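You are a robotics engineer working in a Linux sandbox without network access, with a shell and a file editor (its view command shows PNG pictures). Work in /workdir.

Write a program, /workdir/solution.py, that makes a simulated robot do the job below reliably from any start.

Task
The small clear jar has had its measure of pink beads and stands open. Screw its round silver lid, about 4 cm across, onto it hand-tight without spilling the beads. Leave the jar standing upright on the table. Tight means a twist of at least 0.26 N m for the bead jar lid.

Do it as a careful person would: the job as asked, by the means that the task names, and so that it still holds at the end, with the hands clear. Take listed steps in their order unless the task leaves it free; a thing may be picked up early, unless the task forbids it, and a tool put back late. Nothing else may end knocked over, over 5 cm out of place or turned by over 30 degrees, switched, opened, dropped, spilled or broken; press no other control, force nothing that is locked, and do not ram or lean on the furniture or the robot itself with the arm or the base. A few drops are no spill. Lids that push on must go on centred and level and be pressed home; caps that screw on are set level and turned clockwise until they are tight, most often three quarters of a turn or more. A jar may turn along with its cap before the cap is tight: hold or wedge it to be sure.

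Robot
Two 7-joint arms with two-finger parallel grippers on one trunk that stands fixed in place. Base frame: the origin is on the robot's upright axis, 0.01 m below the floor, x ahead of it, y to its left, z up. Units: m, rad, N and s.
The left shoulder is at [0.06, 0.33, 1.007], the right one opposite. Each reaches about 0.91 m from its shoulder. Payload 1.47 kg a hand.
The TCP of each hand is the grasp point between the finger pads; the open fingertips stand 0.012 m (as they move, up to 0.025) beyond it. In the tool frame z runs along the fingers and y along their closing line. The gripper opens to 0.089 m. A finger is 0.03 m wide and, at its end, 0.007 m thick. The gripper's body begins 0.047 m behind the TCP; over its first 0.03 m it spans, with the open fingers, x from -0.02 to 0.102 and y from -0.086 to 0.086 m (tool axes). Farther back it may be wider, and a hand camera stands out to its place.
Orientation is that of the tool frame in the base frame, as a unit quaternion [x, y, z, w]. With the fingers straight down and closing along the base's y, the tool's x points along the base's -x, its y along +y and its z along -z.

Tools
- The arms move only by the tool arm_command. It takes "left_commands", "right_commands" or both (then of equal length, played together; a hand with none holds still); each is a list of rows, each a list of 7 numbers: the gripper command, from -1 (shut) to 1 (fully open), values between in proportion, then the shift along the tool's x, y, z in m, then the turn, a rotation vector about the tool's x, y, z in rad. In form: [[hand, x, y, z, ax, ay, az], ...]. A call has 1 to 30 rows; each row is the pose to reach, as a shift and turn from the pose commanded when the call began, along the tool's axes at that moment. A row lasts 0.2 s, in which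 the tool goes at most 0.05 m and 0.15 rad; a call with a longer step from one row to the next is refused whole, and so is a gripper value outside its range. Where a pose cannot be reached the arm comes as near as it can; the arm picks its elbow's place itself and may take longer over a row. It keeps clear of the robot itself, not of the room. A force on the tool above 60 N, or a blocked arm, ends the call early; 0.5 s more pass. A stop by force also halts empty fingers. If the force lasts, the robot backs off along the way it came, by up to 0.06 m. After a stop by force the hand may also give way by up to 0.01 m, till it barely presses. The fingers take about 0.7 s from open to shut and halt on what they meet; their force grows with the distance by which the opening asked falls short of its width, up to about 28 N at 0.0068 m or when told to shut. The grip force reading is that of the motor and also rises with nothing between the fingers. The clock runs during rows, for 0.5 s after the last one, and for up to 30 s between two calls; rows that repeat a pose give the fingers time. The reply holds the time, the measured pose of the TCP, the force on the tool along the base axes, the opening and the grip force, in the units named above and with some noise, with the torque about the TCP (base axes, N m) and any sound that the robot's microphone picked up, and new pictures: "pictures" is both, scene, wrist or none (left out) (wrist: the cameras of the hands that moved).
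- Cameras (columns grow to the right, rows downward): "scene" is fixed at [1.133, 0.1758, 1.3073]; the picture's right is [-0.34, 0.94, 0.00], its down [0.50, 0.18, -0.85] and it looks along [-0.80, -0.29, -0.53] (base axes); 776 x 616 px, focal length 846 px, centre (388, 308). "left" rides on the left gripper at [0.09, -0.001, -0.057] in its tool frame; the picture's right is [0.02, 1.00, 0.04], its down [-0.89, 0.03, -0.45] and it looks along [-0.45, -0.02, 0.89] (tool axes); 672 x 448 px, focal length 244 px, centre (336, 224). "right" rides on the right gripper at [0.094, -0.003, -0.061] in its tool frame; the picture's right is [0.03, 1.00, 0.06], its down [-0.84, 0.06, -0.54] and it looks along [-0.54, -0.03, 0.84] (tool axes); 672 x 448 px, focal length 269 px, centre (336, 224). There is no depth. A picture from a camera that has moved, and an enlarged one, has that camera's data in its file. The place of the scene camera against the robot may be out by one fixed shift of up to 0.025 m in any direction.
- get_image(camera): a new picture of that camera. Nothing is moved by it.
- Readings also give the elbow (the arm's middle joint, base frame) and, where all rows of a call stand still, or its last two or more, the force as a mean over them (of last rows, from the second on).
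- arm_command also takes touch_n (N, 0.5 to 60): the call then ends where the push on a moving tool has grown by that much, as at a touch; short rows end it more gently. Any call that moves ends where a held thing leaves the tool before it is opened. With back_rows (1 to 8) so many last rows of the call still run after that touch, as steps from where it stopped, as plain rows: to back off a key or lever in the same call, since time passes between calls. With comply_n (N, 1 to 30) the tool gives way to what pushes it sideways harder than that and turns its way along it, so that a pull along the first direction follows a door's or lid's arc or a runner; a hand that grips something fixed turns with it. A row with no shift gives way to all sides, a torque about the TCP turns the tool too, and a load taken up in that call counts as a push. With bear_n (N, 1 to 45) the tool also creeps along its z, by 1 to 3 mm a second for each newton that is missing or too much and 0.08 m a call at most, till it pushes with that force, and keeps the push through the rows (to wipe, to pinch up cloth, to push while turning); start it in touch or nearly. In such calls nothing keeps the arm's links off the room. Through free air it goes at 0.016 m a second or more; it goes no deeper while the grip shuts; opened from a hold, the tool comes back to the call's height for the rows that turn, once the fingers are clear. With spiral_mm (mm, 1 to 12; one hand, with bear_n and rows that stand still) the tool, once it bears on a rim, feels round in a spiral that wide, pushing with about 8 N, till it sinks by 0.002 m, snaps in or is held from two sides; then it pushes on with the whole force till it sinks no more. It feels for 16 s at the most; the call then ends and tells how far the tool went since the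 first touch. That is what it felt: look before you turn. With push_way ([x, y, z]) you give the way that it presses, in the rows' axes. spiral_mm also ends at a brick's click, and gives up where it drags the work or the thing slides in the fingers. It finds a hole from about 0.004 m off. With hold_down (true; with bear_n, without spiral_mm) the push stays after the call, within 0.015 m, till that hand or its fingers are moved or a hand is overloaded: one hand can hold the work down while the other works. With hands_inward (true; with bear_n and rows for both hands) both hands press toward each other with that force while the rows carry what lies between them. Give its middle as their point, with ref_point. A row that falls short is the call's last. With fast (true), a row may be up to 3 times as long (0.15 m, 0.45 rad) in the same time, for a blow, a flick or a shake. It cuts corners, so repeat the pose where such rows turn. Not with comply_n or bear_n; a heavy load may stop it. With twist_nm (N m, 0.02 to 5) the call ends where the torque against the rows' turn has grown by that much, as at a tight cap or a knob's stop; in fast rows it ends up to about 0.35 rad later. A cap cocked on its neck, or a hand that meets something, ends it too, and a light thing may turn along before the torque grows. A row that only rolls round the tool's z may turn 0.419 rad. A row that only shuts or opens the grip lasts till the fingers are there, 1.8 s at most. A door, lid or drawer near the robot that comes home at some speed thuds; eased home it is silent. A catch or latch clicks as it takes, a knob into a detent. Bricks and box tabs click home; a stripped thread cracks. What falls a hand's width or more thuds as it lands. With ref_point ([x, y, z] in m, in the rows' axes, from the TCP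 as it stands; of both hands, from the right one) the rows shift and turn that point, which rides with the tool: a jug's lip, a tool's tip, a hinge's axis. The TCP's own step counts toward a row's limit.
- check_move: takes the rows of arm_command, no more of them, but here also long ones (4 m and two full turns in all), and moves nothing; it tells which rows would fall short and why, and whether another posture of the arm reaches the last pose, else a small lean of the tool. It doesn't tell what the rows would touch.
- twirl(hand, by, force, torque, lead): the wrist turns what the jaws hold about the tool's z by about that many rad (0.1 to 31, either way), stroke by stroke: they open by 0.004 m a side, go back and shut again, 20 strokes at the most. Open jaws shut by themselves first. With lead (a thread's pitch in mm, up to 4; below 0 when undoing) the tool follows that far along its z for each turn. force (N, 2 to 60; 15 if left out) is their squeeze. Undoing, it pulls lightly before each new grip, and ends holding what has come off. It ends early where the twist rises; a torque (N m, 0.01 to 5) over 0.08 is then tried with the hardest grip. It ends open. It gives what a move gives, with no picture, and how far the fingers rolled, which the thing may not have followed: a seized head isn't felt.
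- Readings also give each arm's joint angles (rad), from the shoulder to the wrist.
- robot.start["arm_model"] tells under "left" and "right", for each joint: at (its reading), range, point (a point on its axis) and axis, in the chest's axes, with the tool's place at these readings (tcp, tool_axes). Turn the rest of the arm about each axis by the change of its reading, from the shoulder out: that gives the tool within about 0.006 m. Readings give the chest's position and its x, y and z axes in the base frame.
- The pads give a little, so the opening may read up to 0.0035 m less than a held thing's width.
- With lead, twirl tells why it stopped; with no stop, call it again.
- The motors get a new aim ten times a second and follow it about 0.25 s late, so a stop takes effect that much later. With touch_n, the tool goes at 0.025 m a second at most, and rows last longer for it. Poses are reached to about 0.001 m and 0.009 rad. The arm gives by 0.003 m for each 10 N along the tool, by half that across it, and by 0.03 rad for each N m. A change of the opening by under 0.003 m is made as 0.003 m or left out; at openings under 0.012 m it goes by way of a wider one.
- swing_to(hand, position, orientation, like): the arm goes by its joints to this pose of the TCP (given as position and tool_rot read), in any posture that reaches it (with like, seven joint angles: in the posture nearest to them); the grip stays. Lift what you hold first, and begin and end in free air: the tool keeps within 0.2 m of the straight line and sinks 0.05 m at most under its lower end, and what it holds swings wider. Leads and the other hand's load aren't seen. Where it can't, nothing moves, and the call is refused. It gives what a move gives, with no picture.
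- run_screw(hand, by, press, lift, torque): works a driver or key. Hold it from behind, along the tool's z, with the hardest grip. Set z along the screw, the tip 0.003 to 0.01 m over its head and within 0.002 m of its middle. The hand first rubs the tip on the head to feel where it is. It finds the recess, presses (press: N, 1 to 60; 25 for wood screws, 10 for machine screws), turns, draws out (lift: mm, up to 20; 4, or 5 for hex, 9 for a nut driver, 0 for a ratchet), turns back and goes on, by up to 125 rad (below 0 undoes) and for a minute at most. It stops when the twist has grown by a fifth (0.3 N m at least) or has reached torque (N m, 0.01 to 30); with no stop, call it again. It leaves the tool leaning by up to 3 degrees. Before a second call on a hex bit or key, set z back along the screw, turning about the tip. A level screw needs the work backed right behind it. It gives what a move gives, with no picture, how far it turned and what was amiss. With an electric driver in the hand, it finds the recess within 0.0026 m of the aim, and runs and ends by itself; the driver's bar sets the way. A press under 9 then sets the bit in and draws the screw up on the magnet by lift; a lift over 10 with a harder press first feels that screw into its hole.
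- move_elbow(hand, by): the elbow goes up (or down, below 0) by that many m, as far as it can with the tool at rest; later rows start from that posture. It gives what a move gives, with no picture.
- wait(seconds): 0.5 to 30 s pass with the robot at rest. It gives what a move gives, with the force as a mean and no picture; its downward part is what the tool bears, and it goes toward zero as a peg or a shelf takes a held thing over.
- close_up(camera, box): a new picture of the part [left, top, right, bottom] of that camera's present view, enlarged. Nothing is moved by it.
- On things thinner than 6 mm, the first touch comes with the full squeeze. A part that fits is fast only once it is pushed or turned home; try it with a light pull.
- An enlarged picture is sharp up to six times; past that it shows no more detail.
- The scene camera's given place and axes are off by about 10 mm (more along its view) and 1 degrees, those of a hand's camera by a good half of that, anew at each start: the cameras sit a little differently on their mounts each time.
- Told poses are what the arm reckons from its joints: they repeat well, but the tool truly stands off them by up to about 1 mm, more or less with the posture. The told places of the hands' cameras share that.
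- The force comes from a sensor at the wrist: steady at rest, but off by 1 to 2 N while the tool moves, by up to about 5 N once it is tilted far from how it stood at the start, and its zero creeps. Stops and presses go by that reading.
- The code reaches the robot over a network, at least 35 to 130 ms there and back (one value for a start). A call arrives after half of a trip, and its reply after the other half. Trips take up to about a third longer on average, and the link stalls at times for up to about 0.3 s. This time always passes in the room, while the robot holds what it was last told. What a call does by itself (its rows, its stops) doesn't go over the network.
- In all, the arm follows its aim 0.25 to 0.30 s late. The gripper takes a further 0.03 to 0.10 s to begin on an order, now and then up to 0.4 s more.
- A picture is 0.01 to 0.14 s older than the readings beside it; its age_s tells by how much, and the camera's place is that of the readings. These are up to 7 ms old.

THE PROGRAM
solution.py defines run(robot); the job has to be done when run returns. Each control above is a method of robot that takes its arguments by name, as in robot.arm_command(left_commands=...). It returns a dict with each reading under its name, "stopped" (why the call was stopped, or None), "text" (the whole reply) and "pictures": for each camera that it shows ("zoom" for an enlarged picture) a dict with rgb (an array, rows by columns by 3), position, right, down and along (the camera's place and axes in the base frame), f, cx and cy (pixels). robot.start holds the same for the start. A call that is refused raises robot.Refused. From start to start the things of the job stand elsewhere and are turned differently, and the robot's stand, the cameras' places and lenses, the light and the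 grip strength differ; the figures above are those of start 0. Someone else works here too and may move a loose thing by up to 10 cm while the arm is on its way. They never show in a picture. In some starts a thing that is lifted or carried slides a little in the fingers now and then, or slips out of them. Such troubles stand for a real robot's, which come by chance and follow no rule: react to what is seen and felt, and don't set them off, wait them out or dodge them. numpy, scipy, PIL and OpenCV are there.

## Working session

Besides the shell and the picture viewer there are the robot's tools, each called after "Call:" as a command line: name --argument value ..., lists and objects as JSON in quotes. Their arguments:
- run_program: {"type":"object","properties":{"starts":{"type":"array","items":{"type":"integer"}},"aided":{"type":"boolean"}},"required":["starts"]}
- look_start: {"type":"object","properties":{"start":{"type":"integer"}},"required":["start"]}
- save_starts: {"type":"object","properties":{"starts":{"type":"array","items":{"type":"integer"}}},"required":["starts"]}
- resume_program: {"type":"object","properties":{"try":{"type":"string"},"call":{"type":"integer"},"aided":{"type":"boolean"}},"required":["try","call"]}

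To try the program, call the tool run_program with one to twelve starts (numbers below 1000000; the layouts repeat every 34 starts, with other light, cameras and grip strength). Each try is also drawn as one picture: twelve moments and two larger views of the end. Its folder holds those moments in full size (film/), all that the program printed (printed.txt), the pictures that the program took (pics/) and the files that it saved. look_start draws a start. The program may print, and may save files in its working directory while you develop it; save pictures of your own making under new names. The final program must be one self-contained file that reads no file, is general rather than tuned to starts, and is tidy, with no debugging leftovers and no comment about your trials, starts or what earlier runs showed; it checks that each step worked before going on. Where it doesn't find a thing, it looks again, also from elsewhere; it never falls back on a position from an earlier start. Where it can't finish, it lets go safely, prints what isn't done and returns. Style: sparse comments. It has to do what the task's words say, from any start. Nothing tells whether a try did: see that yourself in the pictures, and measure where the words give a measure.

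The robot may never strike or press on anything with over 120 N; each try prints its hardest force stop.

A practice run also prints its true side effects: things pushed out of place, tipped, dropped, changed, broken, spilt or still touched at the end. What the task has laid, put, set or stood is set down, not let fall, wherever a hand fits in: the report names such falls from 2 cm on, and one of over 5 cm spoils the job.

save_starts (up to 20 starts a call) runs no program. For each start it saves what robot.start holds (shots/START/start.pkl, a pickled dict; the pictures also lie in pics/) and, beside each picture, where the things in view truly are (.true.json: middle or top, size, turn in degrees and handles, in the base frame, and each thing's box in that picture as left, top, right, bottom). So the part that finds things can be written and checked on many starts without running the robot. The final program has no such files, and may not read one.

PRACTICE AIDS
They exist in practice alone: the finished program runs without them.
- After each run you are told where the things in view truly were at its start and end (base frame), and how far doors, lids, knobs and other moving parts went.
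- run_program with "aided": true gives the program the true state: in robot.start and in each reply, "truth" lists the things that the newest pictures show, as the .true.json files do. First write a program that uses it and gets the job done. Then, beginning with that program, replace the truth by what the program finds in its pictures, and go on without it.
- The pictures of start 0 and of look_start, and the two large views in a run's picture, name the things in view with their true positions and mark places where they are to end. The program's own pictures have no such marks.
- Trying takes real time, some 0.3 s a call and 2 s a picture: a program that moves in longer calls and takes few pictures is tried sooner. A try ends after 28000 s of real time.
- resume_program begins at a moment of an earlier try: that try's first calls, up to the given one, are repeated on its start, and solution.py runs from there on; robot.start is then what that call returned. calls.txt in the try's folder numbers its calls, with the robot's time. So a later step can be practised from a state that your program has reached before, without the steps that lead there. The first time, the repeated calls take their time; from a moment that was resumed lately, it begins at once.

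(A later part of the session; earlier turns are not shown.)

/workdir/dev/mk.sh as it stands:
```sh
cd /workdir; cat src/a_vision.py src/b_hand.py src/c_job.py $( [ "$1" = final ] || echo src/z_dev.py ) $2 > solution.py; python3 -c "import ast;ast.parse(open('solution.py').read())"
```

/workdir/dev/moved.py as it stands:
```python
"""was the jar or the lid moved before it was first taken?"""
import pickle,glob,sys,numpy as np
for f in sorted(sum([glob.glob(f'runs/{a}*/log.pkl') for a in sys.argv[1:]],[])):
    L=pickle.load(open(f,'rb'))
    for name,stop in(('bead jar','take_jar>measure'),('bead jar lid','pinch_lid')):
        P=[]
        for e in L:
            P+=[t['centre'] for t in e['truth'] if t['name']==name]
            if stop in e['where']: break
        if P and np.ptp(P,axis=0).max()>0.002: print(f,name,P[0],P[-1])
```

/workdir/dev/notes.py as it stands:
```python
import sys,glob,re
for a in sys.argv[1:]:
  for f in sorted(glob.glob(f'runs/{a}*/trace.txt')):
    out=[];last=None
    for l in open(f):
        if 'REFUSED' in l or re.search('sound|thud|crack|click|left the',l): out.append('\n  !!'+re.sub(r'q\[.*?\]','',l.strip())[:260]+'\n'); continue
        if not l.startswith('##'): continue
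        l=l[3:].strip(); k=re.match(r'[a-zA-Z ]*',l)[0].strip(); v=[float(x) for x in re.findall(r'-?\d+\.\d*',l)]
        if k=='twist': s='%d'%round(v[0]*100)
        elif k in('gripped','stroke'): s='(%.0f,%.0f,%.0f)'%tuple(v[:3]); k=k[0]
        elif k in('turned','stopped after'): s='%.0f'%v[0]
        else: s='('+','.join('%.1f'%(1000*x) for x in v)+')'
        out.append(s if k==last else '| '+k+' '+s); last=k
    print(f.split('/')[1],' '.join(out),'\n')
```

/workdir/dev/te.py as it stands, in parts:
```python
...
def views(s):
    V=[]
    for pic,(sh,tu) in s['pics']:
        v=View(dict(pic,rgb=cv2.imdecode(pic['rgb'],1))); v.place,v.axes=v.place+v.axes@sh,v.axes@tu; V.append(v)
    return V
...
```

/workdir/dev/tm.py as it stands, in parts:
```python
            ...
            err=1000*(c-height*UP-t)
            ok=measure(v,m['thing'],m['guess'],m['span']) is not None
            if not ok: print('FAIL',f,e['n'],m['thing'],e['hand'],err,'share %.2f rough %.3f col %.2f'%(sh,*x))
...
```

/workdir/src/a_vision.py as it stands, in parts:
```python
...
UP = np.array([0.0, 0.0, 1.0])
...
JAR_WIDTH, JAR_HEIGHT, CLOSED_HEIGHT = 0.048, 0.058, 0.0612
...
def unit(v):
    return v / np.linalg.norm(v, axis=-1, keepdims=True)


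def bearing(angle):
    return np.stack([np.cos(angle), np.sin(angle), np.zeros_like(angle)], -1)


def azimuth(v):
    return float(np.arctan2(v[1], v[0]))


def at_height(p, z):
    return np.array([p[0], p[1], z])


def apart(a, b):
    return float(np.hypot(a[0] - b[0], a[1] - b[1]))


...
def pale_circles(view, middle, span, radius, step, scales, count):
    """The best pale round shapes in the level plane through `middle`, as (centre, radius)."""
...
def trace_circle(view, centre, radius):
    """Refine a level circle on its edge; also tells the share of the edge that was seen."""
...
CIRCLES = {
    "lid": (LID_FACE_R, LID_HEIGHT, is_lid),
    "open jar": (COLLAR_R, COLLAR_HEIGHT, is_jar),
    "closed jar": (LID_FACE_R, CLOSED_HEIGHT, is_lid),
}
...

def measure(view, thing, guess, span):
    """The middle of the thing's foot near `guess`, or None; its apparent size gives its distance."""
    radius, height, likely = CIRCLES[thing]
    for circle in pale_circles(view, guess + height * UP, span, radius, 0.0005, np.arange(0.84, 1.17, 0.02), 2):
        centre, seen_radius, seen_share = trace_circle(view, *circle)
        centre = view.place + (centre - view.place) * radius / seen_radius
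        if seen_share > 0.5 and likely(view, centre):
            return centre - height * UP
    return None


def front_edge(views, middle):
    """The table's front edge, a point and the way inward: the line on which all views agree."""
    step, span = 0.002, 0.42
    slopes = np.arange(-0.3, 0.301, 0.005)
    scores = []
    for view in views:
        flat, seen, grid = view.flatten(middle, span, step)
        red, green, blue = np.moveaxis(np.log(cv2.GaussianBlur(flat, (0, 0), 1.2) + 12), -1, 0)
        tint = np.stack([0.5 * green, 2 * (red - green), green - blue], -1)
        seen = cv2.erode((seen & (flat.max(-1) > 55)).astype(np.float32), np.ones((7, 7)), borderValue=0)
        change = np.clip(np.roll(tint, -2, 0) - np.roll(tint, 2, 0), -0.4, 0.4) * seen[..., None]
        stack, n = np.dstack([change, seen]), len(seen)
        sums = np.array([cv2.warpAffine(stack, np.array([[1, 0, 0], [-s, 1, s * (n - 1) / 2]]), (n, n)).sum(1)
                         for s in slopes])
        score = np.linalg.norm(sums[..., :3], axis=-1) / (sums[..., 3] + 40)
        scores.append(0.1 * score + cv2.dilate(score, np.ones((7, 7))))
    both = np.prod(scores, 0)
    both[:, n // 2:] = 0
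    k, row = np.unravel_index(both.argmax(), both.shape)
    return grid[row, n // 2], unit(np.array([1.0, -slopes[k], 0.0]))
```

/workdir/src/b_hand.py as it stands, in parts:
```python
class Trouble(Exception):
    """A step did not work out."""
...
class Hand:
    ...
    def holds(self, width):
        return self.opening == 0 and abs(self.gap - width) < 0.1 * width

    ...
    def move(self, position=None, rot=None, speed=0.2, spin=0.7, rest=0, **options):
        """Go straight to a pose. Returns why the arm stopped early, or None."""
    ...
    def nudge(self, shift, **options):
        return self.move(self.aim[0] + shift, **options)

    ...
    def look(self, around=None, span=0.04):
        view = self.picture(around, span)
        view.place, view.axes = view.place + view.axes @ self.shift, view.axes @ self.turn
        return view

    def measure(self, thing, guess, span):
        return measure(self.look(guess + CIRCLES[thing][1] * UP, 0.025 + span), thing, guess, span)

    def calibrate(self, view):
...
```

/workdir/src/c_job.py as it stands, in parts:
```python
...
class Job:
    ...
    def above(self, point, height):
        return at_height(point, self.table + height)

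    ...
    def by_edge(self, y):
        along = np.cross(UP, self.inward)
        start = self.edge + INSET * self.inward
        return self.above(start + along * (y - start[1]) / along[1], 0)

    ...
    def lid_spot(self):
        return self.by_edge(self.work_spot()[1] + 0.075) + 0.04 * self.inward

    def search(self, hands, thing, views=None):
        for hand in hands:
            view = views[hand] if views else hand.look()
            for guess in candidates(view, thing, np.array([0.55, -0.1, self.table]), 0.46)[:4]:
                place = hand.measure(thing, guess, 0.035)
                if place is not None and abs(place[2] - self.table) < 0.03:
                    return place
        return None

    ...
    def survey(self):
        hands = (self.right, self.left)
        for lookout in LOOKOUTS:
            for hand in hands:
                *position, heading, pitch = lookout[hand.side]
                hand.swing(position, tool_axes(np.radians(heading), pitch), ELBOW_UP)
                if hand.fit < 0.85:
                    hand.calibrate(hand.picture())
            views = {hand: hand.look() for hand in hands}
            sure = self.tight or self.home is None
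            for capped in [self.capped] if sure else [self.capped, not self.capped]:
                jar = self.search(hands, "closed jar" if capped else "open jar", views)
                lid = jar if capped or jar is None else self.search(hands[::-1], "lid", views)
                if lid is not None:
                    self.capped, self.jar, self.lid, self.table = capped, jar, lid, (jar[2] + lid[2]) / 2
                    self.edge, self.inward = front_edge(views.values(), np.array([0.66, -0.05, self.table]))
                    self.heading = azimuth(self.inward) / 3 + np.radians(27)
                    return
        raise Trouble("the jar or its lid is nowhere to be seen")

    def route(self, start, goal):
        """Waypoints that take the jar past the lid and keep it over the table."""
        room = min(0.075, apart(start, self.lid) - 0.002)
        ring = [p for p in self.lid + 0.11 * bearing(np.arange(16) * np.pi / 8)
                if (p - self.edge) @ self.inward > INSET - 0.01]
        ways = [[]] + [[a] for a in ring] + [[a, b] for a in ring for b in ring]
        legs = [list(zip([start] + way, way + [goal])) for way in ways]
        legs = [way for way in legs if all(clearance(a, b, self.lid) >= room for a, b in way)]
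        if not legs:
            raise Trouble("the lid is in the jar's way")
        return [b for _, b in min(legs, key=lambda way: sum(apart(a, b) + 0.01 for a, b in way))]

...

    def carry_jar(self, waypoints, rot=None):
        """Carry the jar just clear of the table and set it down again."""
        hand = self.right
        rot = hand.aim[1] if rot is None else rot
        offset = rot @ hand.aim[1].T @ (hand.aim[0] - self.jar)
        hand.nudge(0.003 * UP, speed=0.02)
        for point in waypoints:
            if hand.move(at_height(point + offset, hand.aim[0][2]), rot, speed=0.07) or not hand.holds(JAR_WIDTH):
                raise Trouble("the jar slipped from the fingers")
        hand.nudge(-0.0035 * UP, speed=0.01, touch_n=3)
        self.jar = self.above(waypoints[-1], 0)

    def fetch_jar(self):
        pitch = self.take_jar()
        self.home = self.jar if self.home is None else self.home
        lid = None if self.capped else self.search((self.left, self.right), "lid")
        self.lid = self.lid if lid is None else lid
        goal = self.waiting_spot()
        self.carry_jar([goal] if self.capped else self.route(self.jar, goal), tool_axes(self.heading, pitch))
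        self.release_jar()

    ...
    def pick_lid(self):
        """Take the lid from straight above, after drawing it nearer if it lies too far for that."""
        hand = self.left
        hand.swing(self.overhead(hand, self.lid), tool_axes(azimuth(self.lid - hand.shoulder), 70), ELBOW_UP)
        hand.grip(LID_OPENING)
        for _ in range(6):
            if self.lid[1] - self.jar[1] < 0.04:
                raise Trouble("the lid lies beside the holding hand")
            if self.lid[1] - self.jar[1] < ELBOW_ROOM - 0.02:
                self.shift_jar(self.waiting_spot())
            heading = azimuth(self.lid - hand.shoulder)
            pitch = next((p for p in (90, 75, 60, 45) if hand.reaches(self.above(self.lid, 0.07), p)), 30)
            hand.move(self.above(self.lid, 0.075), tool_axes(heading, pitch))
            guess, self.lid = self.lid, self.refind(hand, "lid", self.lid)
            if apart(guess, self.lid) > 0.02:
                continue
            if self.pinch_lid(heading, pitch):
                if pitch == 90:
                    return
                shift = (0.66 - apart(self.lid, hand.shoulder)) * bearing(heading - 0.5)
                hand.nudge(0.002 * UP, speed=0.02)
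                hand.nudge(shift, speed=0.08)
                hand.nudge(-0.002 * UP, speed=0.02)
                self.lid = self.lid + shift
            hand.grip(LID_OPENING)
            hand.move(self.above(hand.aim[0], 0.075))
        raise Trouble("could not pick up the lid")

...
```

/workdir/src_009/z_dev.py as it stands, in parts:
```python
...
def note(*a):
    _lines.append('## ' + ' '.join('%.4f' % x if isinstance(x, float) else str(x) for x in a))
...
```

```bash
cd /workdir && python3 - <<'E'
p='/workdir/src/a_vision.py'; s=open(p).read()
old=s[s.index('def measure(view'):s.index('def front_edge')]
new='''def measure(view, thing, guess, span, least_seen):
    """The middle of the thing's foot near `guess`, or None; its apparent size gives its distance."""
    radius, height, likely = CIRCLES[thing]
    for circle in pale_circles(view, guess + height * UP, span, radius, 0.0005, np.arange(0.84, 1.17, 0.02), 2):
        centre, seen_radius, seen_share = trace_circle(view, *circle)
        centre = view.place + (centre - view.place) * radius / seen_radius
        if seen_share > least_seen and likely(view, centre):
            return centre - height * UP
    return None


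'''
s=s.replace(old,new)
s=s.replace('''    """The table's front edge, a point and the way inward: the line on which all views agree."""''','''    """The table's front edge as a point and the way inward, or None unless the views agree on one line."""''')
s=s.replace('''    return grid[row, n // 2], unit(np.array([1.0, -slopes[k], 0.0]))''','''    if both[k, row] < 2.5 * both[:, np.abs(np.arange(n) - row) > 20].max():
        return None
    return grid[row, n // 2], unit(np.array([1.0, -slopes[k], 0.0]))''')
open(p,'w').write(s)

p='/workdir/src/b_hand.py'; s=open(p).read()
s=s.replace('''    def measure(self, thing, guess, span):
        return measure(self.look(guess + CIRCLES[thing][1] * UP, 0.025 + span), thing, guess, span)
''','''    def measure(self, thing, guess, span, least_seen=0.5):
        return measure(self.look(guess + CIRCLES[thing][1] * UP, 0.025 + span), thing, guess, span, least_seen)
''')
open(p,'w').write(s)

p='/workdir/src/c_job.py'; s=open(p).read()
s=s.replace('''0.46)[:4]:
                place = hand.measure(thing, guess, 0.035)
''','''0.46)[:6]:
                place = hand.measure(thing, guess, 0.035, least_seen=0.72)
''')
old=s[s.index("                if lid is not None:\n                    self.capped, self.jar"):s.index("    def route(self")]
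new='''                if lid is None:
                    continue
                self.capped, self.jar, self.lid, self.table = capped, jar, lid, (jar[2] + lid[2]) / 2
                edge = front_edge(views.values(), np.array([0.66, -0.05, self.table]))
                if edge is not None:
                    self.edge, self.inward = edge
                    self.heading = azimuth(self.inward) / 3 + np.radians(27)
                    return
        raise Trouble("cannot make out the jar, its lid and the table's edge")

'''
s=s.replace(old,new)
old=s[s.index("    def carry_jar(self"):s.index("    def fetch_jar(self")]
new='''    def carry_jar(self, waypoints, rot=None):
        """Carry the jar just clear of the table and set it down; where no table is felt, take it back."""
        hand = self.right
        rot = hand.aim[1] if rot is None else rot
        offset, height = rot @ hand.aim[1].T @ (hand.aim[0] - self.jar), hand.aim[0][2] + 0.003
        for way in (waypoints, waypoints[-2::-1] + [self.jar]):
            hand.move(at_height(hand.aim[0], height), speed=0.02)
            for point in way:
                if hand.move(at_height(point + offset, height), rot, speed=0.07) or not hand.holds(JAR_WIDTH):
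                    raise Trouble("the jar slipped from the fingers")
            if hand.nudge(-0.02 * UP, speed=0.008, touch_n=3):
                break
        if way is not waypoints:
            raise Trouble("felt no table under the jar")
        self.jar = self.above(way[-1], 0)

'''
s=s.replace(old,new)
s=s.replace('''                shift = (0.66 - apart(self.lid, hand.shoulder)) * bearing(heading - 0.5)
                hand.nudge(0.002 * UP, speed=0.02)
                hand.nudge(shift, speed=0.08)
                hand.nudge(-0.002 * UP, speed=0.02)
                self.lid = self.lid + shift
''','''                hand.nudge(0.002 * UP, speed=0.02)
                hand.nudge(self.lid_spot() - self.lid, speed=0.08)
                hand.nudge(-0.002 * UP, speed=0.02)
                self.lid = self.lid_spot()
''')
open(p,'w').write(s)
E
sed -i "s/m\['span'\]) is not None/m['span'],0.5) is not None/" dev/tm.py; sh dev/mk.sh; python3 dev/notes.py 020 | grep -v REFUSED | sed -E 's/\| g \([^)]*\) //g; s/\| s \([^)]*\) //g' | cut -c1-330 | grep -v '^ *$'
```

```text
020_start52 | lid in hand (2.1,-0.1,2.1) | touch (-0.5,0.2,4.2) | pull (3.3) | stopped after 250 | twist 8 13 14 15 15 17 16 19 20 20 22 21 23 24 25 25 26 27 27 28 27 27 27 28 35 49 73 | turned 273 
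020_start53 | lid in hand (1.4,-0.3,1.2) | touch (-0.4,-0.2,4.5) | pull (2.5) | stopped after 260 | twist 12 14 13 15 15 15 15 15 15 14 15 33 55 | turned 271 
020_start54 | lid in hand (1.7,0.5,1.1) | touch (-0.3,-0.1,4.3) | pull (1.5) | stopped after 254 | twist 5 12 12 13 14 16 16 15 16 17 18 19 19 19 20 20 19 20 19 19 26 44 62 | turned 273 
020_start55 | lid in hand (0.7,-1.0,1.0) | touch (-0.1,-0.1,4.6) | pull (2.3) | stopped after 269 | twist 22 43 62 | turned 271 
020_start56 
  !!20 work>fetch_jar>release_jar>grip r t33.9 p[0.2907,-0.1218,0.7958] yaw26.8 F[0.8,0.0,0.2] Tz0.03 g0.0556  heard: thud
020_start57 | lid in hand (-0.2,-0.0,1.0) | touch (-0.7,0.6,0.3) (-0.6,0.1,0.2) (0.7,0.1,4.5) | pull (1.6) | stopped after 264 | twist 10 12 11 12 10 12 10 19 34 43 44 49 53 | turned 275 
020_start58 | lid in hand (-0.6,-0.7,-2.7) | touch (0.4,-0.5,7.8) | pull (1.6) | stopped after 269 | twist 15 33 56 | turned 271 
020_start59 | lid in hand (1.2,-1.1,0.9) | touch (-0.0,-0.1,4.3) | pull (2.5) | stopped after 270 | twist 16 43 61 | turned 273 
020_start60 | lid in hand (0.6,-0.5,0.6) | touch (-0.4,-0.0,4.4) | pull (2.5) | stopped after 258 | twist 9 11 11 12 12 13 13 14 14 13 14 14 13 14 13 32 54 | turned 273 
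020_start61 | lid in hand (1.3,-0.2,1.3) | touch (0.0,-0.1,4.0) | pull (3.1) | stopped after 315 | twist 20 39 58 | turned 317 
020_start62 | lid in hand (1.9,0.9,1.1) | touch (-0.3,0.1,4.5) | pull (1.4) | stopped after 270 | twist 29 48 69 | turned 273 
020_start63 | lid in hand (1.5,0.6,-0.3) | touch (0.2,0.6,0.3) (-0.8,-0.2,4.7) | pull (1.7) | stopped after 270 | twist 2 1 13 31 40 38 49 52 60 | turned 278 
```

Call:
run_program --starts '[56,55,53,64,65,66,67,900001,900002,900003,900004,900005]' --aided true

```text
start 56: the program ran to its end; ended at 178 s after 120 calls; force stops 0; side effects: none; picture: runs/021_start56/film.png
truly, at the start (base frame, m): bead jar middle [0.715, -0.159, 0.784], turned 98.0 degrees; bead jar lid middle [0.663, 0.048, 0.761], turned -86.0 degrees
truly, at the end (base frame, m): bead jar middle [0.716, -0.16, 0.784], turned 94.0 degrees; bead jar lid middle [0.716, -0.16, 0.811], turned 51.0 degrees
truly, parts that move: striped card cover turns from 0 (shut) to 110 (open) degrees: 20.8 at the start, 20.8 to 20.8 on the way, 20.8 at the end; blank kraft card cover turns from 0 (shut) to 110 (open) degrees: 23.2 at the start, 23.2 to 23.2 on the way, 23.2 at the end

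start 55: the program ran to its end; ended at 174 s after 119 calls; force stops 0; side effects: none; picture: runs/021_start55/film.png
truly, at the start (base frame, m): bead jar middle [0.625, 0.171, 0.797], turned 24.0 degrees; bead jar lid middle [0.639, 0.091, 0.774], turned -83.0 degrees
truly, at the end (base frame, m): bead jar middle [0.624, 0.17, 0.797], turned 28.0 degrees; bead jar lid middle [0.624, 0.17, 0.824], turned 82.0 degrees; card trimming middle [0.674, 0.621, 0.768], turned -116.0 degrees; blank kraft card cover middle [0.719, 0.585, 0.787], turned to 23.2 degrees (shut 0.0, open 110.0); blank kraft card middle [0.72, 0.581, 0.769], turned -64.0 degrees
truly, parts that move: striped card cover turns from 0 (shut) to 110 (open) degrees: 20.8 at the start, 20.8 to 20.8 on the way, 20.8 at the end; kraft greeting card cover turns from 0 (shut) to 110 (open) degrees: 50 at the start, 50 to 50 on the way, 50 at the end; blank kraft card cover turns from 0 (shut) to 110 (open) degrees: 23.2 at the start, 23.2 to 23.2 on the way, 23.2 at the end

start 53: the program ran to its end; ended at 191 s after 133 calls; force stops 0; side effects: none; picture: runs/021_start53/film.png
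truly, at the start (base frame, m): bead jar middle [0.569, -0.388, 0.792], turned -87.0 degrees; bead jar lid middle [0.727, -0.063, 0.768], turned -95.0 degrees
truly, at the end (base frame, m): bead jar middle [0.569, -0.389, 0.792], turned -96.0 degrees; bead jar lid middle [0.569, -0.389, 0.819], turned 11.0 degrees
truly, parts that move: pink envelope flap turns from 180 (shut) to 10 (open) degrees: 172 at the start, 172 to 172 on the way, 172 at the end; striped card cover turns from 0 (shut) to 110 (open) degrees: 20.8 at the start, 20.8 to 20.8 on the way, 20.8 at the end; kraft greeting card cover turns from 0 (shut) to 110 (open) degrees: 50 at the start, 50 to 50 on the way, 50 at the end; blank kraft card cover turns from 0 (shut) to 110 (open) degrees: 23.2 at the start, 23.2 to 23.2 on the way, 23.2 at the end

start 64: the program ran to its end; ended at 169 s after 111 calls; force stops 0; side effects: none; picture: runs/021_start64/film.png
truly, at the start (base frame, m): bead jar middle [0.739, -0.06, 0.79], turned 100.0 degrees; bead jar lid middle [0.7, 0.16, 0.767], turned -84.0 degrees
truly, at the end (base frame, m): bead jar middle [0.739, -0.058, 0.79], turned 100.0 degrees
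truly, parts that move: striped card cover turns from 0 (shut) to 110 (open) degrees: 20.8 at the start, 20.8 to 20.8 on the way, 20.8 at the end; kraft greeting card cover turns from 0 (shut) to 110 (open) degrees: 50 at the start, 50 to 50 on the way, 50 at the end

start 65: the program ran to its end; ended at 176 s after 112 calls; force stops 0; side effects: none; picture: runs/021_start65/film.png
truly, at the start (base frame, m): bead jar middle [0.544, 0.037, 0.789], turned 58.0 degrees; bead jar lid middle [0.645, -0.005, 0.765], turned -95.0 degrees
truly, at the end (base frame, m): bead jar middle [0.544, 0.038, 0.789], turned 54.0 degrees; bead jar lid middle [0.544, 0.038, 0.816], turned 63.0 degrees; envelope middle [0.739, -0.532, 0.761], turned -90.0 degrees
truly, parts that move: striped card cover turns from 0 (shut) to 110 (open) degrees: 20.8 at the start, 20.8 to 20.8 on the way, 20.8 at the end; blank kraft card cover turns from 0 (shut) to 110 (open) degrees: 23.4 at the start, 23.4 to 23.4 on the way, 23.4 at the end; blank cream card cover turns from 0 (shut) to 110 (open) degrees: 23.3 at the start, 23.3 to 23.3 on the way, 23.3 at the end; kraft greeting card cover turns from 0 (shut) to 110 (open) degrees: 50 at the start, 50 to 50 on the way, 50 at the end

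start 66: the program ran to its end; ended at 183 s after 122 calls; force stops 0; side effects: none; picture: runs/021_start66/film.png
truly, at the start (base frame, m): bead jar middle [0.601, -0.185, 0.786], turned -169.0 degrees; bead jar lid middle [0.638, -0.011, 0.762], turned -93.0 degrees; envelope middle [0.745, -0.555, 0.758], turned -110.0 degrees; pink envelope flap middle [0.778, -0.567, 0.763], turned to 172.0 degrees (shut 180.0, open 10.0)
truly, at the end (base frame, m): bead jar middle [0.6, -0.185, 0.786], turned -174.0 degrees; bead jar lid middle [0.6, -0.185, 0.813], turned 42.0 degrees
truly, parts that move: pink envelope flap turns from 180 (shut) to 10 (open) degrees: 172 at the start, 172 to 172 on the way, 172 at the end; striped card cover turns from 0 (shut) to 110 (open) degrees: 20.8 at the start, 20.8 to 20.8 on the way, 20.8 at the end; blank kraft card cover turns from 0 (shut) to 110 (open) degrees: 23.2 at the start, 23.2 to 23.2 on the way, 23.2 at the end; kraft greeting card cover turns from 0 (shut) to 110 (open) degrees: 50 at the start, 50 to 50 on the way, 50 at the end

start 67: the program ran to its end; ended at 184 s after 119 calls; force stops 0; side effects: none; picture: runs/021_start67/film.png
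truly, at the start (base frame, m): bead jar middle [0.654, -0.373, 0.799], turned -61.0 degrees; bead jar lid middle [0.65, 0.019, 0.775], turned -94.0 degrees; envelope middle [0.766, -0.524, 0.771], turned -112.0 degrees; pink envelope flap middle [0.798, -0.537, 0.776], turned to 172.0 degrees (shut 180.0, open 10.0)
truly, at the end (base frame, m): bead jar middle [0.654, -0.377, 0.799], turned -74.0 degrees; bead jar lid middle [0.654, -0.377, 0.826], turned 13.0 degrees; envelope middle [0.766, -0.524, 0.771], turned -112.0 degrees
truly, parts that move: pink envelope flap turns from 180 (shut) to 10 (open) degrees: 172 at the start, 172 to 172 on the way, 172 at the end; striped card cover turns from 0 (shut) to 110 (open) degrees: 20.8 at the start, 20.8 to 20.8 on the way, 20.8 at the end; blank kraft card cover turns from 0 (shut) to 110 (open) degrees: 23.2 at the start, 23.2 to 23.2 on the way, 23.2 at the end; kraft greeting card cover turns from 0 (shut) to 110 (open) degrees: 50 at the start, 50 to 50 on the way, 50 at the end

start 900001: the program ran to its end; ended at 188 s after 132 calls; force stops 0; side effects: none; picture: runs/021_start900001/film.png
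truly, at the start (base frame, m): bead jar middle [0.625, 0.172, 0.797], turned 24.0 degrees; bead jar lid middle [0.639, 0.092, 0.774], turned -83.0 degrees; blank kraft card cover middle [0.718, 0.585, 0.787], turned to 23.2 degrees (shut 0.0, open 110.0); card trimming middle [0.674, 0.622, 0.768], turned -116.0 degrees; blank kraft card middle [0.72, 0.582, 0.769], turned -64.0 degrees
truly, at the end (base frame, m): bead jar middle [0.625, 0.172, 0.797], turned 32.0 degrees; bead jar lid middle [0.625, 0.172, 0.824], turned 78.0 degrees; blank kraft card cover middle [0.718, 0.585, 0.787], turned to 23.2 degrees (shut 0.0, open 110.0); blank kraft card middle [0.72, 0.582, 0.769], turned -64.0 degrees
truly, parts that move: blank kraft card cover turns from 0 (shut) to 110 (open) degrees: 23.2 at the start, 23.2 to 23.2 on the way, 23.2 at the end; striped card cover turns from 0 (shut) to 110 (open) degrees: 20.8 at the start, 20.8 to 20.8 on the way, 20.8 at the end; kraft greeting card cover turns from 0 (shut) to 110 (open) degrees: 50 at the start, 50 to 50 on the way, 50 at the end

start 900002: the program ran to its end; ended at 171 s after 118 calls; force stops 0; side effects: none; picture: runs/021_start900002/film.png
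truly, at the start (base frame, m): bead jar middle [0.715, -0.159, 0.784], turned 98.0 degrees; bead jar lid middle [0.663, 0.048, 0.761], turned -86.0 degrees
truly, at the end (base frame, m): bead jar middle [0.715, -0.159, 0.784], turned 95.0 degrees; bead jar lid middle [0.715, -0.159, 0.811], turned 48.0 degrees
truly, parts that move: striped card cover turns from 0 (shut) to 110 (open) degrees: 20.8 at the start, 20.8 to 20.8 on the way, 20.8 at the end; blank kraft card cover turns from 0 (shut) to 110 (open) degrees: 23.2 at the start, 23.2 to 23.2 on the way, 23.2 at the end

start 900003: the program ran to its end; ended at 181 s after 123 calls; force stops 0; side effects: none; picture: runs/021_start900003/film.png
truly, at the start (base frame, m): bead jar middle [0.546, -0.354, 0.78], turned 124.0 degrees; bead jar lid middle [0.682, -0.035, 0.756], turned -96.0 degrees
truly, at the end (base frame, m): bead jar middle [0.547, -0.356, 0.78], turned 119.0 degrees; bead jar lid middle [0.547, -0.356, 0.807], turned 26.0 degrees
truly, parts that move: pink envelope flap turns from 180 (shut) to 10 (open) degrees: 172 at the start, 172 to 172 on the way, 172 at the end; striped card cover turns from 0 (shut) to 110 (open) degrees: 20.8 at the start, 20.8 to 20.8 on the way, 20.8 at the end; kraft greeting card cover turns from 0 (shut) to 110 (open) degrees: 50 at the start, 50 to 50 on the way, 50 at the end

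start 900004: the program ran to its end; ended at 175 s after 114 calls; force stops 0; side effects: none; picture: runs/021_start900004/film.png
truly, at the start (base frame, m): bead jar middle [0.718, -0.277, 0.794], turned 143.0 degrees; bead jar lid middle [0.671, 0.017, 0.77], turned -94.0 degrees
truly, at the end (base frame, m): bead jar middle [0.717, -0.279, 0.794], turned 142.0 degrees; bead jar lid middle [0.717, -0.279, 0.821], turned 27.0 degrees
truly, parts that move: striped card cover turns from 0 (shut) to 110 (open) degrees: 20.8 at the start, 20.8 to 20.8 on the way, 20.8 at the end; blank kraft card cover turns from 0 (shut) to 110 (open) degrees: 23.2 at the start, 23.2 to 23.2 on the way, 23.2 at the end; kraft greeting card cover turns from 0 (shut) to 110 (open) degrees: 50 at the start, 50 to 50 on the way, 50 at the end

start 900005: the program ran to its end; ended at 166 s after 103 calls; force stops 0; side effects: none; picture: runs/021_start900005/film.png
truly, at the start (base frame, m): bead jar middle [0.63, -0.292, 0.795], turned -70.0 degrees; bead jar lid middle [0.637, 0.028, 0.772], turned -90.0 degrees
truly, at the end (base frame, m): bead jar middle [0.63, -0.293, 0.795], turned -71.0 degrees; bead jar lid middle [0.63, -0.293, 0.822], turned 35.0 degrees
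truly, parts that move: striped card cover turns from 0 (shut) to 110 (open) degrees: 20.8 at the start, 20.8 to 20.8 on the way, 20.8 at the end; blank kraft card cover turns from 0 (shut) to 110 (open) degrees: 23.2 at the start, 23.2 to 23.2 on the way, 23.2 at the end; pink envelope flap turns from 180 (shut) to 10 (open) degrees: 172 at the start, 172 to 172 on the way, 172 at the end; kraft greeting card cover turns from 0 (shut) to 110 (open) degrees: 50 at the start, 50 to 50 on the way, 50 at the end
```

```bash
cd /workdir && cat > dev/sum.sh <<'E'
cd /workdir; python3 dev/notes.py $1 | sed -E 's/\| g \([^)]*\) //g; s/\| s \([^)]*\) //g; s/twist .* ([0-9]+ [0-9]+ [0-9]+) \|/twist .. \1 |/; s/lid in hand/lid/g' | cut -c1-400 | grep -v '^ *$'; python3 dev/moved.py $1
E
sh dev/sum.sh 021; grep -h 'carry_jar>nudge' runs/021*/trace.txt | sed -E 's/q\[[^]]*\]//; s/ \(right hand.*//' | awk '{print $2,$7,$8,$10,$13}' | sort | cut -c6- | sed 's/>carry_jar>nudge>move//' | paste - - 
```

```text
021_start53 | lid (1.4,-0.2,1.6) | touch (-0.3,0.0,4.3) | pull (1.3) | stopped after 261 | twist .. 28 52 71 | turned 273 
021_start55 | lid (1.0,-1.3,-0.9) | touch (0.1,0.1,6.5) | pull (2.0) | stopped after 267 | twist 30 50 70 | turned 270 
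021_start56 | lid (0.9,-0.3,-1.9) | touch (-0.0,-0.3,7.4) | pull (2.2) | stopped after 256 | twist .. 24 45 66 | turned 271 
021_start64 | lid (-0.0,-0.3,1.5) | touch (0.5,0.3,4.4) | pull (1.6) | stopped after 267 | twist 28 45 62 | turned 269 
021_start65 | lid (1.2,0.4,1.3) | touch (-0.1,0.0,4.2) | pull (1.6) | stopped after 272 | twist .. 23 38 58 | turned 275 
021_start66 | lid (0.7,-0.5,0.1) | touch (-0.1,-0.2,4.5) | pull (2.3) | stopped after 258 | twist .. 22 45 61 | turned 273 
021_start67 | lid (1.7,0.4,0.1) | touch (-0.7,0.4,4.3) | pull (2.2) | stopped after 272 | twist .. 46 50 54 | turned 285 
021_start900001 | lid (1.3,-0.7,1.5) | touch (0.2,0.1,4.1) | pull (2.6) | stopped after 258 | twist .. 18 39 58 | turned 271 
021_start900002 | lid (0.3,-0.5,0.5) | touch (0.2,-0.0,4.6) | pull (1.4) | stopped after 257 | twist .. 19 40 60 | turned 272 
021_start900003 | lid (0.4,0.6,0.6) | touch (0.3,0.2,4.8) | pull (1.7) | stopped after 270 | twist 30 44 69 | turned 272 
021_start900004 | lid (0.8,0.4,0.2) | touch (-0.2,0.3,6.8) | pull (1.7) | stopped after 262 | twist .. 12 33 58 | turned 272 
021_start900005 | lid (0.4,-0.0,0.8) | touch (-0.1,-0.0,4.4) | pull (1.4) | stopped after 269 | twist 32 59 | turned 271 
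bring_lid>shift_jar F[-0.2,0.0,1.4] Tz-0.03 stopped 5	bring_lid>shift_jar F[0.0,-0.9,1.4] Tz0.12 stopped 5
bring_lid>shift_jar F[0.0,0.0,0.5] Tz0.02 stopped 5	bring_lid>shift_jar F[3.1,-0.2,-1.1] Tz0.21 stopped 5
fetch_jar F[-0.1,-0.1,0.1] Tz0.0 stopped 4	fetch_jar F[-0.1,-0.6,1.1] Tz0.04 stopped 5
fetch_jar F[-0.3,-0.4,0.7] Tz0.03 stopped 5	fetch_jar F[-0.4,-1.6,0.4] Tz0.13 stopped 2
fetch_jar F[-0.5,0.0,0.3] Tz-0.01 stopped 4	fetch_jar F[-0.5,0.2,0.3] Tz0.0 stopped 5
fetch_jar F[-0.6,-0.2,1.3] Tz-0.02 stopped 3	fetch_jar F[-0.6,0.5,0.2] Tz-0.06 stopped 4
fetch_jar F[0.1,0.1,0.1] Tz0.0 stopped 3	fetch_jar F[0.2,-0.1,0.6] Tz0.01 stopped 4
fetch_jar F[0.7,-0.2,0.5] Tz0.06 stopped 3	fetch_jar F[2.0,0.0,-0.7] Tz0.08 stopped 5
put_back F[-0.1,-0.4,0.7] Tz0.03 stopped 5	put_back F[-0.2,0.3,0.2] Tz0.0 stopped 3
put_back F[-0.3,-0.3,0.3] Tz0.0 stopped 5	put_back F[-0.3,-0.6,1.0] Tz0.05 stopped 3
put_back F[-1.1,-0.7,0.2] Tz0.05 stopped 4	put_back F[-1.1,0.7,0.3] Tz-0.08 stopped 4
put_back F[0.1,0.0,0.4] Tz0.04 stopped 5	put_back F[0.3,0.0,0.5] Tz0.0 stopped 5
put_back F[0.5,-0.2,0.5] Tz0.08 stopped 5	put_back F[0.5,0.0,0.1] Tz0.03 stopped 5
put_back F[0.5,0.2,0.2] Tz0.0 stopped 5	put_back F[2.1,-0.1,-1.0] Tz0.08 stopped 5
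```

```bash
cd /workdir && cat > dev/slide.py <<'E'
import pickle,glob,sys,numpy as np
out=[]
for f in sorted(sum([glob.glob(f'runs/{a}*/log.pkl') for a in sys.argv[1:]],[])):
    r=[]
    for e in pickle.load(open(f,'rb')):
        if 'bring_lid' in e['where']:
            t=[t for t in e['truth'] if t['name']=='bead jar lid']
            r.append('%5.1f/%d'%(1000*(t[0]['centre'][2]-e['rd']['left_position'][2]),t[0]['tilt']) if t else '   -   ')
    out.append('%-10s'%f.split('/')[1].replace('_start',':')+' '.join(r[:2]))
for i in range(0,len(out),4): print(' | '.join(out[i:i+4]))
E
python3 dev/slide.py 019 020 021; grep -E 'pinch_lid|bring_lid' runs/021_start56/trace.txt | sed -E 's/q\[[^]]*\]//; s/work>//' | cut -c1-190
```

```text
019:40    -19.8/0 -19.5/0 | 019:41    -19.8/0 -19.9/0 | 019:42    -19.5/0 -19.0/0 | 019:43    -18.9/0 -15.4/0
019:44    -18.9/0 -19.5/0 | 019:45    -20.5/0 -19.7/0 | 019:46    -19.7/0 -19.7/0 | 019:47    -19.8/0 -19.8/0
019:48    -19.6/0 -16.9/0 | 019:49    -20.3/0 -20.9/0 | 019:50    -19.8/0 -19.6/0 | 019:51    -19.5/0 -19.5/0
020:52    -19.9/0 -19.8/0 | 020:53    -19.5/0 -20.6/0 | 020:54    -20.3/0 -19.5/0 | 020:55    -20.5/0 -20.1/0
020:56     | 020:57    -19.6/0 -19.8/0 | 020:58    -18.3/1 -17.7/1 | 020:59    -20.4/0 -20.3/1
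020:60    -19.4/0 -20.1/0 | 020:61    -21.3/0 -20.5/0 | 020:62    -20.1/0 -20.1/0 | 020:63    -19.8/0 -19.5/0
021:53    -19.4/0 -20.2/0 | 021:55    -18.2/0 -17.4/0 | 021:56    -18.9/0 -16.4/1 | 021:64    -20.5/0 -20.2/0
021:65    -19.9/0 -19.5/0 | 021:66    -20.0/0 -20.1/0 | 021:67    -18.7/0 -19.3/0 | 021:900001-17.6/0 -19.3/0
021:900002-20.6/0 -20.5/0 | 021:900003-20.2/0 -20.5/0 | 021:900004-20.4/0 -20.6/0 | 021:900005-19.4/0 -19.1/0
37 pick_lid>pinch_lid>move l t54.5 p[0.6627,0.0462,0.7939] yaw-24.2 F[-0.4,0.1,0.1] Tz0.01 g0.0559  
38 pick_lid>pinch_lid>measure>look>picture left jar [0.58, -0.11, 0.784] yaw 102.0 tilt 0 jar lid [0.663, 0.048, 0.761] yaw -86.0 tilt 0
39 pick_lid>pinch_lid>move l t57.2 p[0.6631,0.0458,0.7773] yaw-24.2 F[-0.6,0.2,1.3] Tz0.02 g0.0559  stopped in row 9 (left hand): the force on the tool changed by as much as was asked; the c
40 pick_lid>pinch_lid>move l t59.0 p[0.6641,0.0462,0.7795] yaw-24.2 F[-0.1,0.0,0.0] Tz0.0 g0.0559  
41 pick_lid>pinch_lid>grip l t60.8 p[0.6641,0.0461,0.7797] yaw-24.7 F[-0.1,0.1,0.3] Tz0.01 g0.0403  
42 bring_lid>nudge>move l t61.6 p[0.664,0.0463,0.7849] yaw-24.7 F[-0.3,0.1,0.1] Tz0.01 g0.0403  
43 bring_lid>move l t63.6 p[0.613,-0.0322,0.7849] yaw28.1 F[0.1,-0.1,0.0] Tz0.0 g0.0403  
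44 bring_lid>shift_jar>measure>look>picture right jar [0.58, -0.11, 0.784] yaw 102.0 tilt 0 jar lid [0.611, -0.033, 0.766] yaw -33.0 tilt 0
45 bring_lid>move l t65.0 p[0.6131,-0.0326,0.8427] yaw28.0 F[-0.2,-0.3,0.2] Tz0.01 g0.0403  
46 bring_lid>move l t68.9 p[0.5824,-0.109,0.8434] yaw27.9 F[-0.3,0.1,0.3] Tz0.0 g0.04  
47 bring_lid>measure>look>picture right jar [0.58, -0.11, 0.784] yaw 102.0 tilt 0 jar lid [0.581, -0.11, 0.827] yaw -31.0 tilt 1
```

```bash
cd /workdir && cat > dev/x_move.py <<'E'

# fake "someone moved it": the program's belief is shifted once, as if the thing had come from there
_rng = np.random.default_rng(); _done = set()
def _off(lo=0.03): return _rng.uniform(lo, 0.1) * bearing(_rng.uniform(0, 6.283))
_sv, _hj, _pl, _pb = Job.survey, Job.hold_jar, Job.pick_lid, Job.put_back
def _on(s, p):
    while True:
        q = p + _off()
        if (q - s.edge) @ s.inward > 0.03: return q
def _survey(s):
    _sv(s)
    if 's' not in _done:
        _done.add('s'); j, l = _on(s, s.jar), _on(s, s.lid); note('fake survey', j - s.jar, l - s.lid); s.jar, s.lid = j, l
def _hold(s):
    if 'h' not in _done:
        _done.add('h')
        if _rng.random() < 0.5: j = s.by_edge(s.jar[1] + _rng.uniform(-0.1, 0.1)); note('fake hold', j - s.jar); s.jar = j
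    _hj(s)
def _pick(s):
    if 'p' not in _done:
        _done.add('p'); l = _on(s, s.lid); note('fake pick', l - s.lid); s.lid = l
    _pl(s)
def _put(s):
    if 'b' not in _done:
        _done.add('b'); j = _on(s, s.jar); note('fake back', j - s.jar); s.jar = j
    _pb(s)
Job.survey, Job.hold_jar, Job.pick_lid, Job.put_back = _survey, _hold, _pick, _put
E
sh dev/mk.sh dev dev/x_move.py
```

```text
(no output)
```

Call:
run_program --starts '[68,70,73,75,77,80,87,88,89,99]' --aided true

```text
start 68: the program ran to its end; ended at 212 s after 145 calls; force stops 0; side effects: none; picture: runs/022_start68/film.png
truly, at the start (base frame, m): bead jar middle [0.744, -0.118, 0.799], turned 7.0 degrees
truly, at the end (base frame, m): bead jar middle [0.744, -0.118, 0.799], turned 0.0 degrees
truly, parts that move: striped card cover turns from 0 (shut) to 110 (open) degrees: 20.8 at the start, 20.8 to 20.8 on the way, 20.8 at the end; kraft greeting card cover turns from 0 (shut) to 110 (open) degrees: 50 at the start, 50 to 50 on the way, 50 at the end; pink envelope flap turns from 180 (shut) to 10 (open) degrees: 172 at the start, 172 to 172 on the way, 172 at the end

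start 70: the program ran to its end; ended at 229 s after 165 calls; force stops 0; side effects: none; picture: runs/022_start70/film.png
truly, at the start (base frame, m): bead jar middle [0.768, -0.332, 0.786], turned -96.0 degrees; bead jar lid middle [0.671, 0.021, 0.763], turned -92.0 degrees; yellow bloom sticker middle [0.928, -0.001, 0.782], turned -92.0 degrees; striped card cover middle [0.94, 0.01, 0.777], turned to 20.8 degrees (shut 0.0, open 110.0)
truly, at the end (base frame, m): bead jar middle [0.768, -0.331, 0.786], turned -101.0 degrees; bead jar lid middle [0.768, -0.331, 0.813], turned 27.0 degrees
truly, parts that move: striped card cover turns from 0 (shut) to 110 (open) degrees: 20.8 at the start, 20.8 to 20.8 on the way, 20.8 at the end; blank kraft card cover turns from 0 (shut) to 110 (open) degrees: 23.2 at the start, 23.2 to 23.2 on the way, 23.2 at the end; pink envelope flap turns from 180 (shut) to 10 (open) degrees: 172 at the start, 172 to 172 on the way, 172 at the end; kraft greeting card cover turns from 0 (shut) to 110 (open) degrees: 50 at the start, 50 to 50 on the way, 50 at the end
Setback: lost sight of the open jar
Setback: lost sight of the closed jar

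start 73: the program ran to its end; ended at 214 s after 156 calls; force stops 0; side effects: none; picture: runs/022_start73/film.png
truly, at the start (base frame, m): bead jar middle [0.622, -0.18, 0.798], turned 168.0 degrees; bead jar lid middle [0.706, 0.128, 0.775], turned -87.0 degrees
truly, at the end (base frame, m): bead jar middle [0.623, -0.182, 0.798], turned 157.0 degrees; bead jar lid middle [0.623, -0.182, 0.825], turned 32.0 degrees
truly, parts that move: pink envelope flap turns from 180 (shut) to 10 (open) degrees: 172 at the start, 172 to 172 on the way, 172 at the end; striped card cover turns from 0 (shut) to 110 (open) degrees: 20.8 at the start, 20.8 to 20.8 on the way, 20.8 at the end
Setback: lost sight of the open jar
Setback: the jar is no longer where it was set down

start 75: the program ran to its end; ended at 320 s after 221 calls; force stops 0; side effects: none; picture: runs/022_start75/film.png
truly, at the start (base frame, m): bead jar middle [0.571, -0.07, 0.779], turned -54.0 degrees; bead jar lid middle [0.637, 0.015, 0.756], turned -89.0 degrees
truly, at the end (base frame, m): bead jar middle [0.572, -0.07, 0.779], turned -45.0 degrees; bead jar lid middle [0.572, -0.07, 0.806], turned 63.0 degrees; blank kraft card cover middle [0.76, 0.484, 0.769], turned to 23.2 degrees (shut 0.0, open 110.0); blank kraft card middle [0.762, 0.481, 0.75], turned -57.0 degrees
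truly, parts that move: striped card cover turns from 0 (shut) to 110 (open) degrees: 20.8 at the start, 20.8 to 20.8 on the way, 20.8 at the end; blank kraft card cover turns from 0 (shut) to 110 (open) degrees: 23.2 at the start, 23.2 to 23.2 on the way, 23.2 at the end; kraft greeting card cover turns from 0 (shut) to 110 (open) degrees: 50 at the start, 50 to 50 on the way, 50 at the end
Setback: the jar is no longer where it was set down
Setback: lost sight of the lid

start 77: the program ran to its end; ended at 240 s after 175 calls; force stops 0; side effects: none; picture: runs/022_start77/film.png
truly, at the start (base frame, m): bead jar middle [0.577, -0.022, 0.779], turned 113.0 degrees; bead jar lid middle [0.663, -0.034, 0.756], turned -96.0 degrees
truly, at the end (base frame, m): bead jar middle [0.573, -0.024, 0.779], turned 115.0 degrees
truly, parts that move: blank kraft card cover turns from 0 (shut) to 110 (open) degrees: 23.3 at the start, 23.3 to 23.3 on the way, 23.3 at the end; striped card cover turns from 0 (shut) to 110 (open) degrees: 20.8 at the start, 20.8 to 20.8 on the way, 20.8 at the end; kraft greeting card cover turns from 0 (shut) to 110 (open) degrees: 50 at the start, 50 to 50 on the way, 50 at the end
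Setback: the jar is no longer where it was set down

start 80: the program ran to its end; ended at 250 s after 176 calls; force stops 0; side effects: none; picture: runs/022_start80/film.png
truly, at the start (base frame, m): bead jar middle [0.764, -0.102, 0.784], turned -105.0 degrees; bead jar lid middle [0.655, 0.082, 0.761], turned -91.0 degrees
truly, at the end (base frame, m): bead jar middle [0.764, -0.1, 0.784], turned -112.0 degrees
truly, parts that move: striped card cover turns from 0 (shut) to 110 (open) degrees: 20.8 at the start, 20.8 to 20.8 on the way, 20.8 at the end; blank kraft card cover turns from 0 (shut) to 110 (open) degrees: 23.2 at the start, 23.2 to 23.2 on the way, 23.2 at the end; pink envelope flap turns from 180 (shut) to 10 (open) degrees: 172 at the start, 172 to 172 on the way, 172 at the end; kraft greeting card cover turns from 0 (shut) to 110 (open) degrees: 50 at the start, 50 to 50 on the way, 50 at the end
Setback: lost sight of the open jar
Setback: the jar is no longer where it was set down
Setback: lost sight of the closed jar

start 87: the program ran to its end; ended at 252 s after 176 calls; force stops 0; side effects: none; picture: runs/022_start87/film.png
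truly, at the start (base frame, m): bead jar middle [0.569, -0.388, 0.792], turned -87.0 degrees; bead jar lid middle [0.727, -0.063, 0.768], turned -95.0 degrees
truly, at the end (base frame, m): bead jar middle [0.571, -0.387, 0.792], turned -95.0 degrees; bead jar lid middle [0.571, -0.387, 0.819], turned 10.0 degrees
truly, parts that move: pink envelope flap turns from 180 (shut) to 10 (open) degrees: 172 at the start, 172 to 172 on the way, 172 at the end; striped card cover turns from 0 (shut) to 110 (open) degrees: 20.8 at the start, 20.8 to 20.8 on the way, 20.8 at the end
Setback: lost sight of the open jar
Setback: lost sight of the closed jar

start 88: the program ran to its end; ended at 248 s after 174 calls; force stops 0; side effects: none; picture: runs/022_start88/film.png
truly, at the start (base frame, m): bead jar middle [0.804, -0.078, 0.793], turned -60.0 degrees; bead jar lid middle [0.699, 0.105, 0.769], turned -85.0 degrees
truly, at the end (base frame, m): bead jar middle [0.804, -0.076, 0.793], turned -62.0 degrees
truly, parts that move: striped card cover turns from 0 (shut) to 110 (open) degrees: 20.8 at the start, 20.8 to 20.8 on the way, 20.8 at the end; blank kraft card cover turns from 0 (shut) to 110 (open) degrees: 23.2 at the start, 23.2 to 23.2 on the way, 23.2 at the end
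Setback: the jar is no longer where it was set down
Setback: lost sight of the closed jar

start 89: the program ran to its end; ended at 238 s after 183 calls; force stops 0; side effects: none; picture: runs/022_start89/film.png
truly, at the start (base frame, m): bead jar middle [0.625, 0.172, 0.797], turned 24.0 degrees; blank kraft card cover middle [0.718, 0.585, 0.787], turned to 23.2 degrees (shut 0.0, open 110.0); card trimming middle [0.674, 0.622, 0.768], turned -116.0 degrees; blank kraft card middle [0.72, 0.582, 0.769], turned -64.0 degrees; bead jar lid middle [0.639, 0.092, 0.774], turned -83.0 degrees
truly, at the end (base frame, m): bead jar middle [0.625, 0.172, 0.797], turned 28.0 degrees; bead jar lid middle [0.625, 0.172, 0.824], turned 77.0 degrees; blank kraft card middle [0.72, 0.582, 0.769], turned -64.0 degrees
truly, parts that move: blank kraft card cover turns from 0 (shut) to 110 (open) degrees: 23.2 at the start, 23.2 to 23.2 on the way, 23.2 at the end; striped card cover turns from 0 (shut) to 110 (open) degrees: 20.8 at the start, 20.8 to 20.8 on the way, 20.8 at the end; kraft greeting card cover turns from 0 (shut) to 110 (open) degrees: 50 at the start, 50 to 50 on the way, 50 at the end
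Setback: the jar is no longer where it was set down
Setback: lost sight of the closed jar

start 99: the program ran to its end; ended at 205 s after 148 calls; force stops 0; side effects: none; picture: runs/022_start99/film.png
truly, at the start (base frame, m): bead jar middle [0.544, 0.037, 0.789], turned 58.0 degrees; bead jar lid middle [0.645, -0.005, 0.765], turned -95.0 degrees
truly, at the end (base frame, m): bead jar middle [0.543, 0.038, 0.789], turned 55.0 degrees; bead jar lid middle [0.543, 0.038, 0.816], turned 64.0 degrees
truly, parts that move: striped card cover turns from 0 (shut) to 110 (open) degrees: 20.8 at the start, 20.8 to 20.8 on the way, 20.8 at the end; blank kraft card cover turns from 0 (shut) to 110 (open) degrees: 23.4 at the start, 23.4 to 23.4 on the way, 23.4 at the end; blank cream card cover turns from 0 (shut) to 110 (open) degrees: 23.3 at the start, 23.3 to 23.3 on the way, 23.3 at the end; kraft greeting card cover turns from 0 (shut) to 110 (open) degrees: 50 at the start, 50 to 50 on the way, 50 at the end
Setback: lost sight of the closed jar
```

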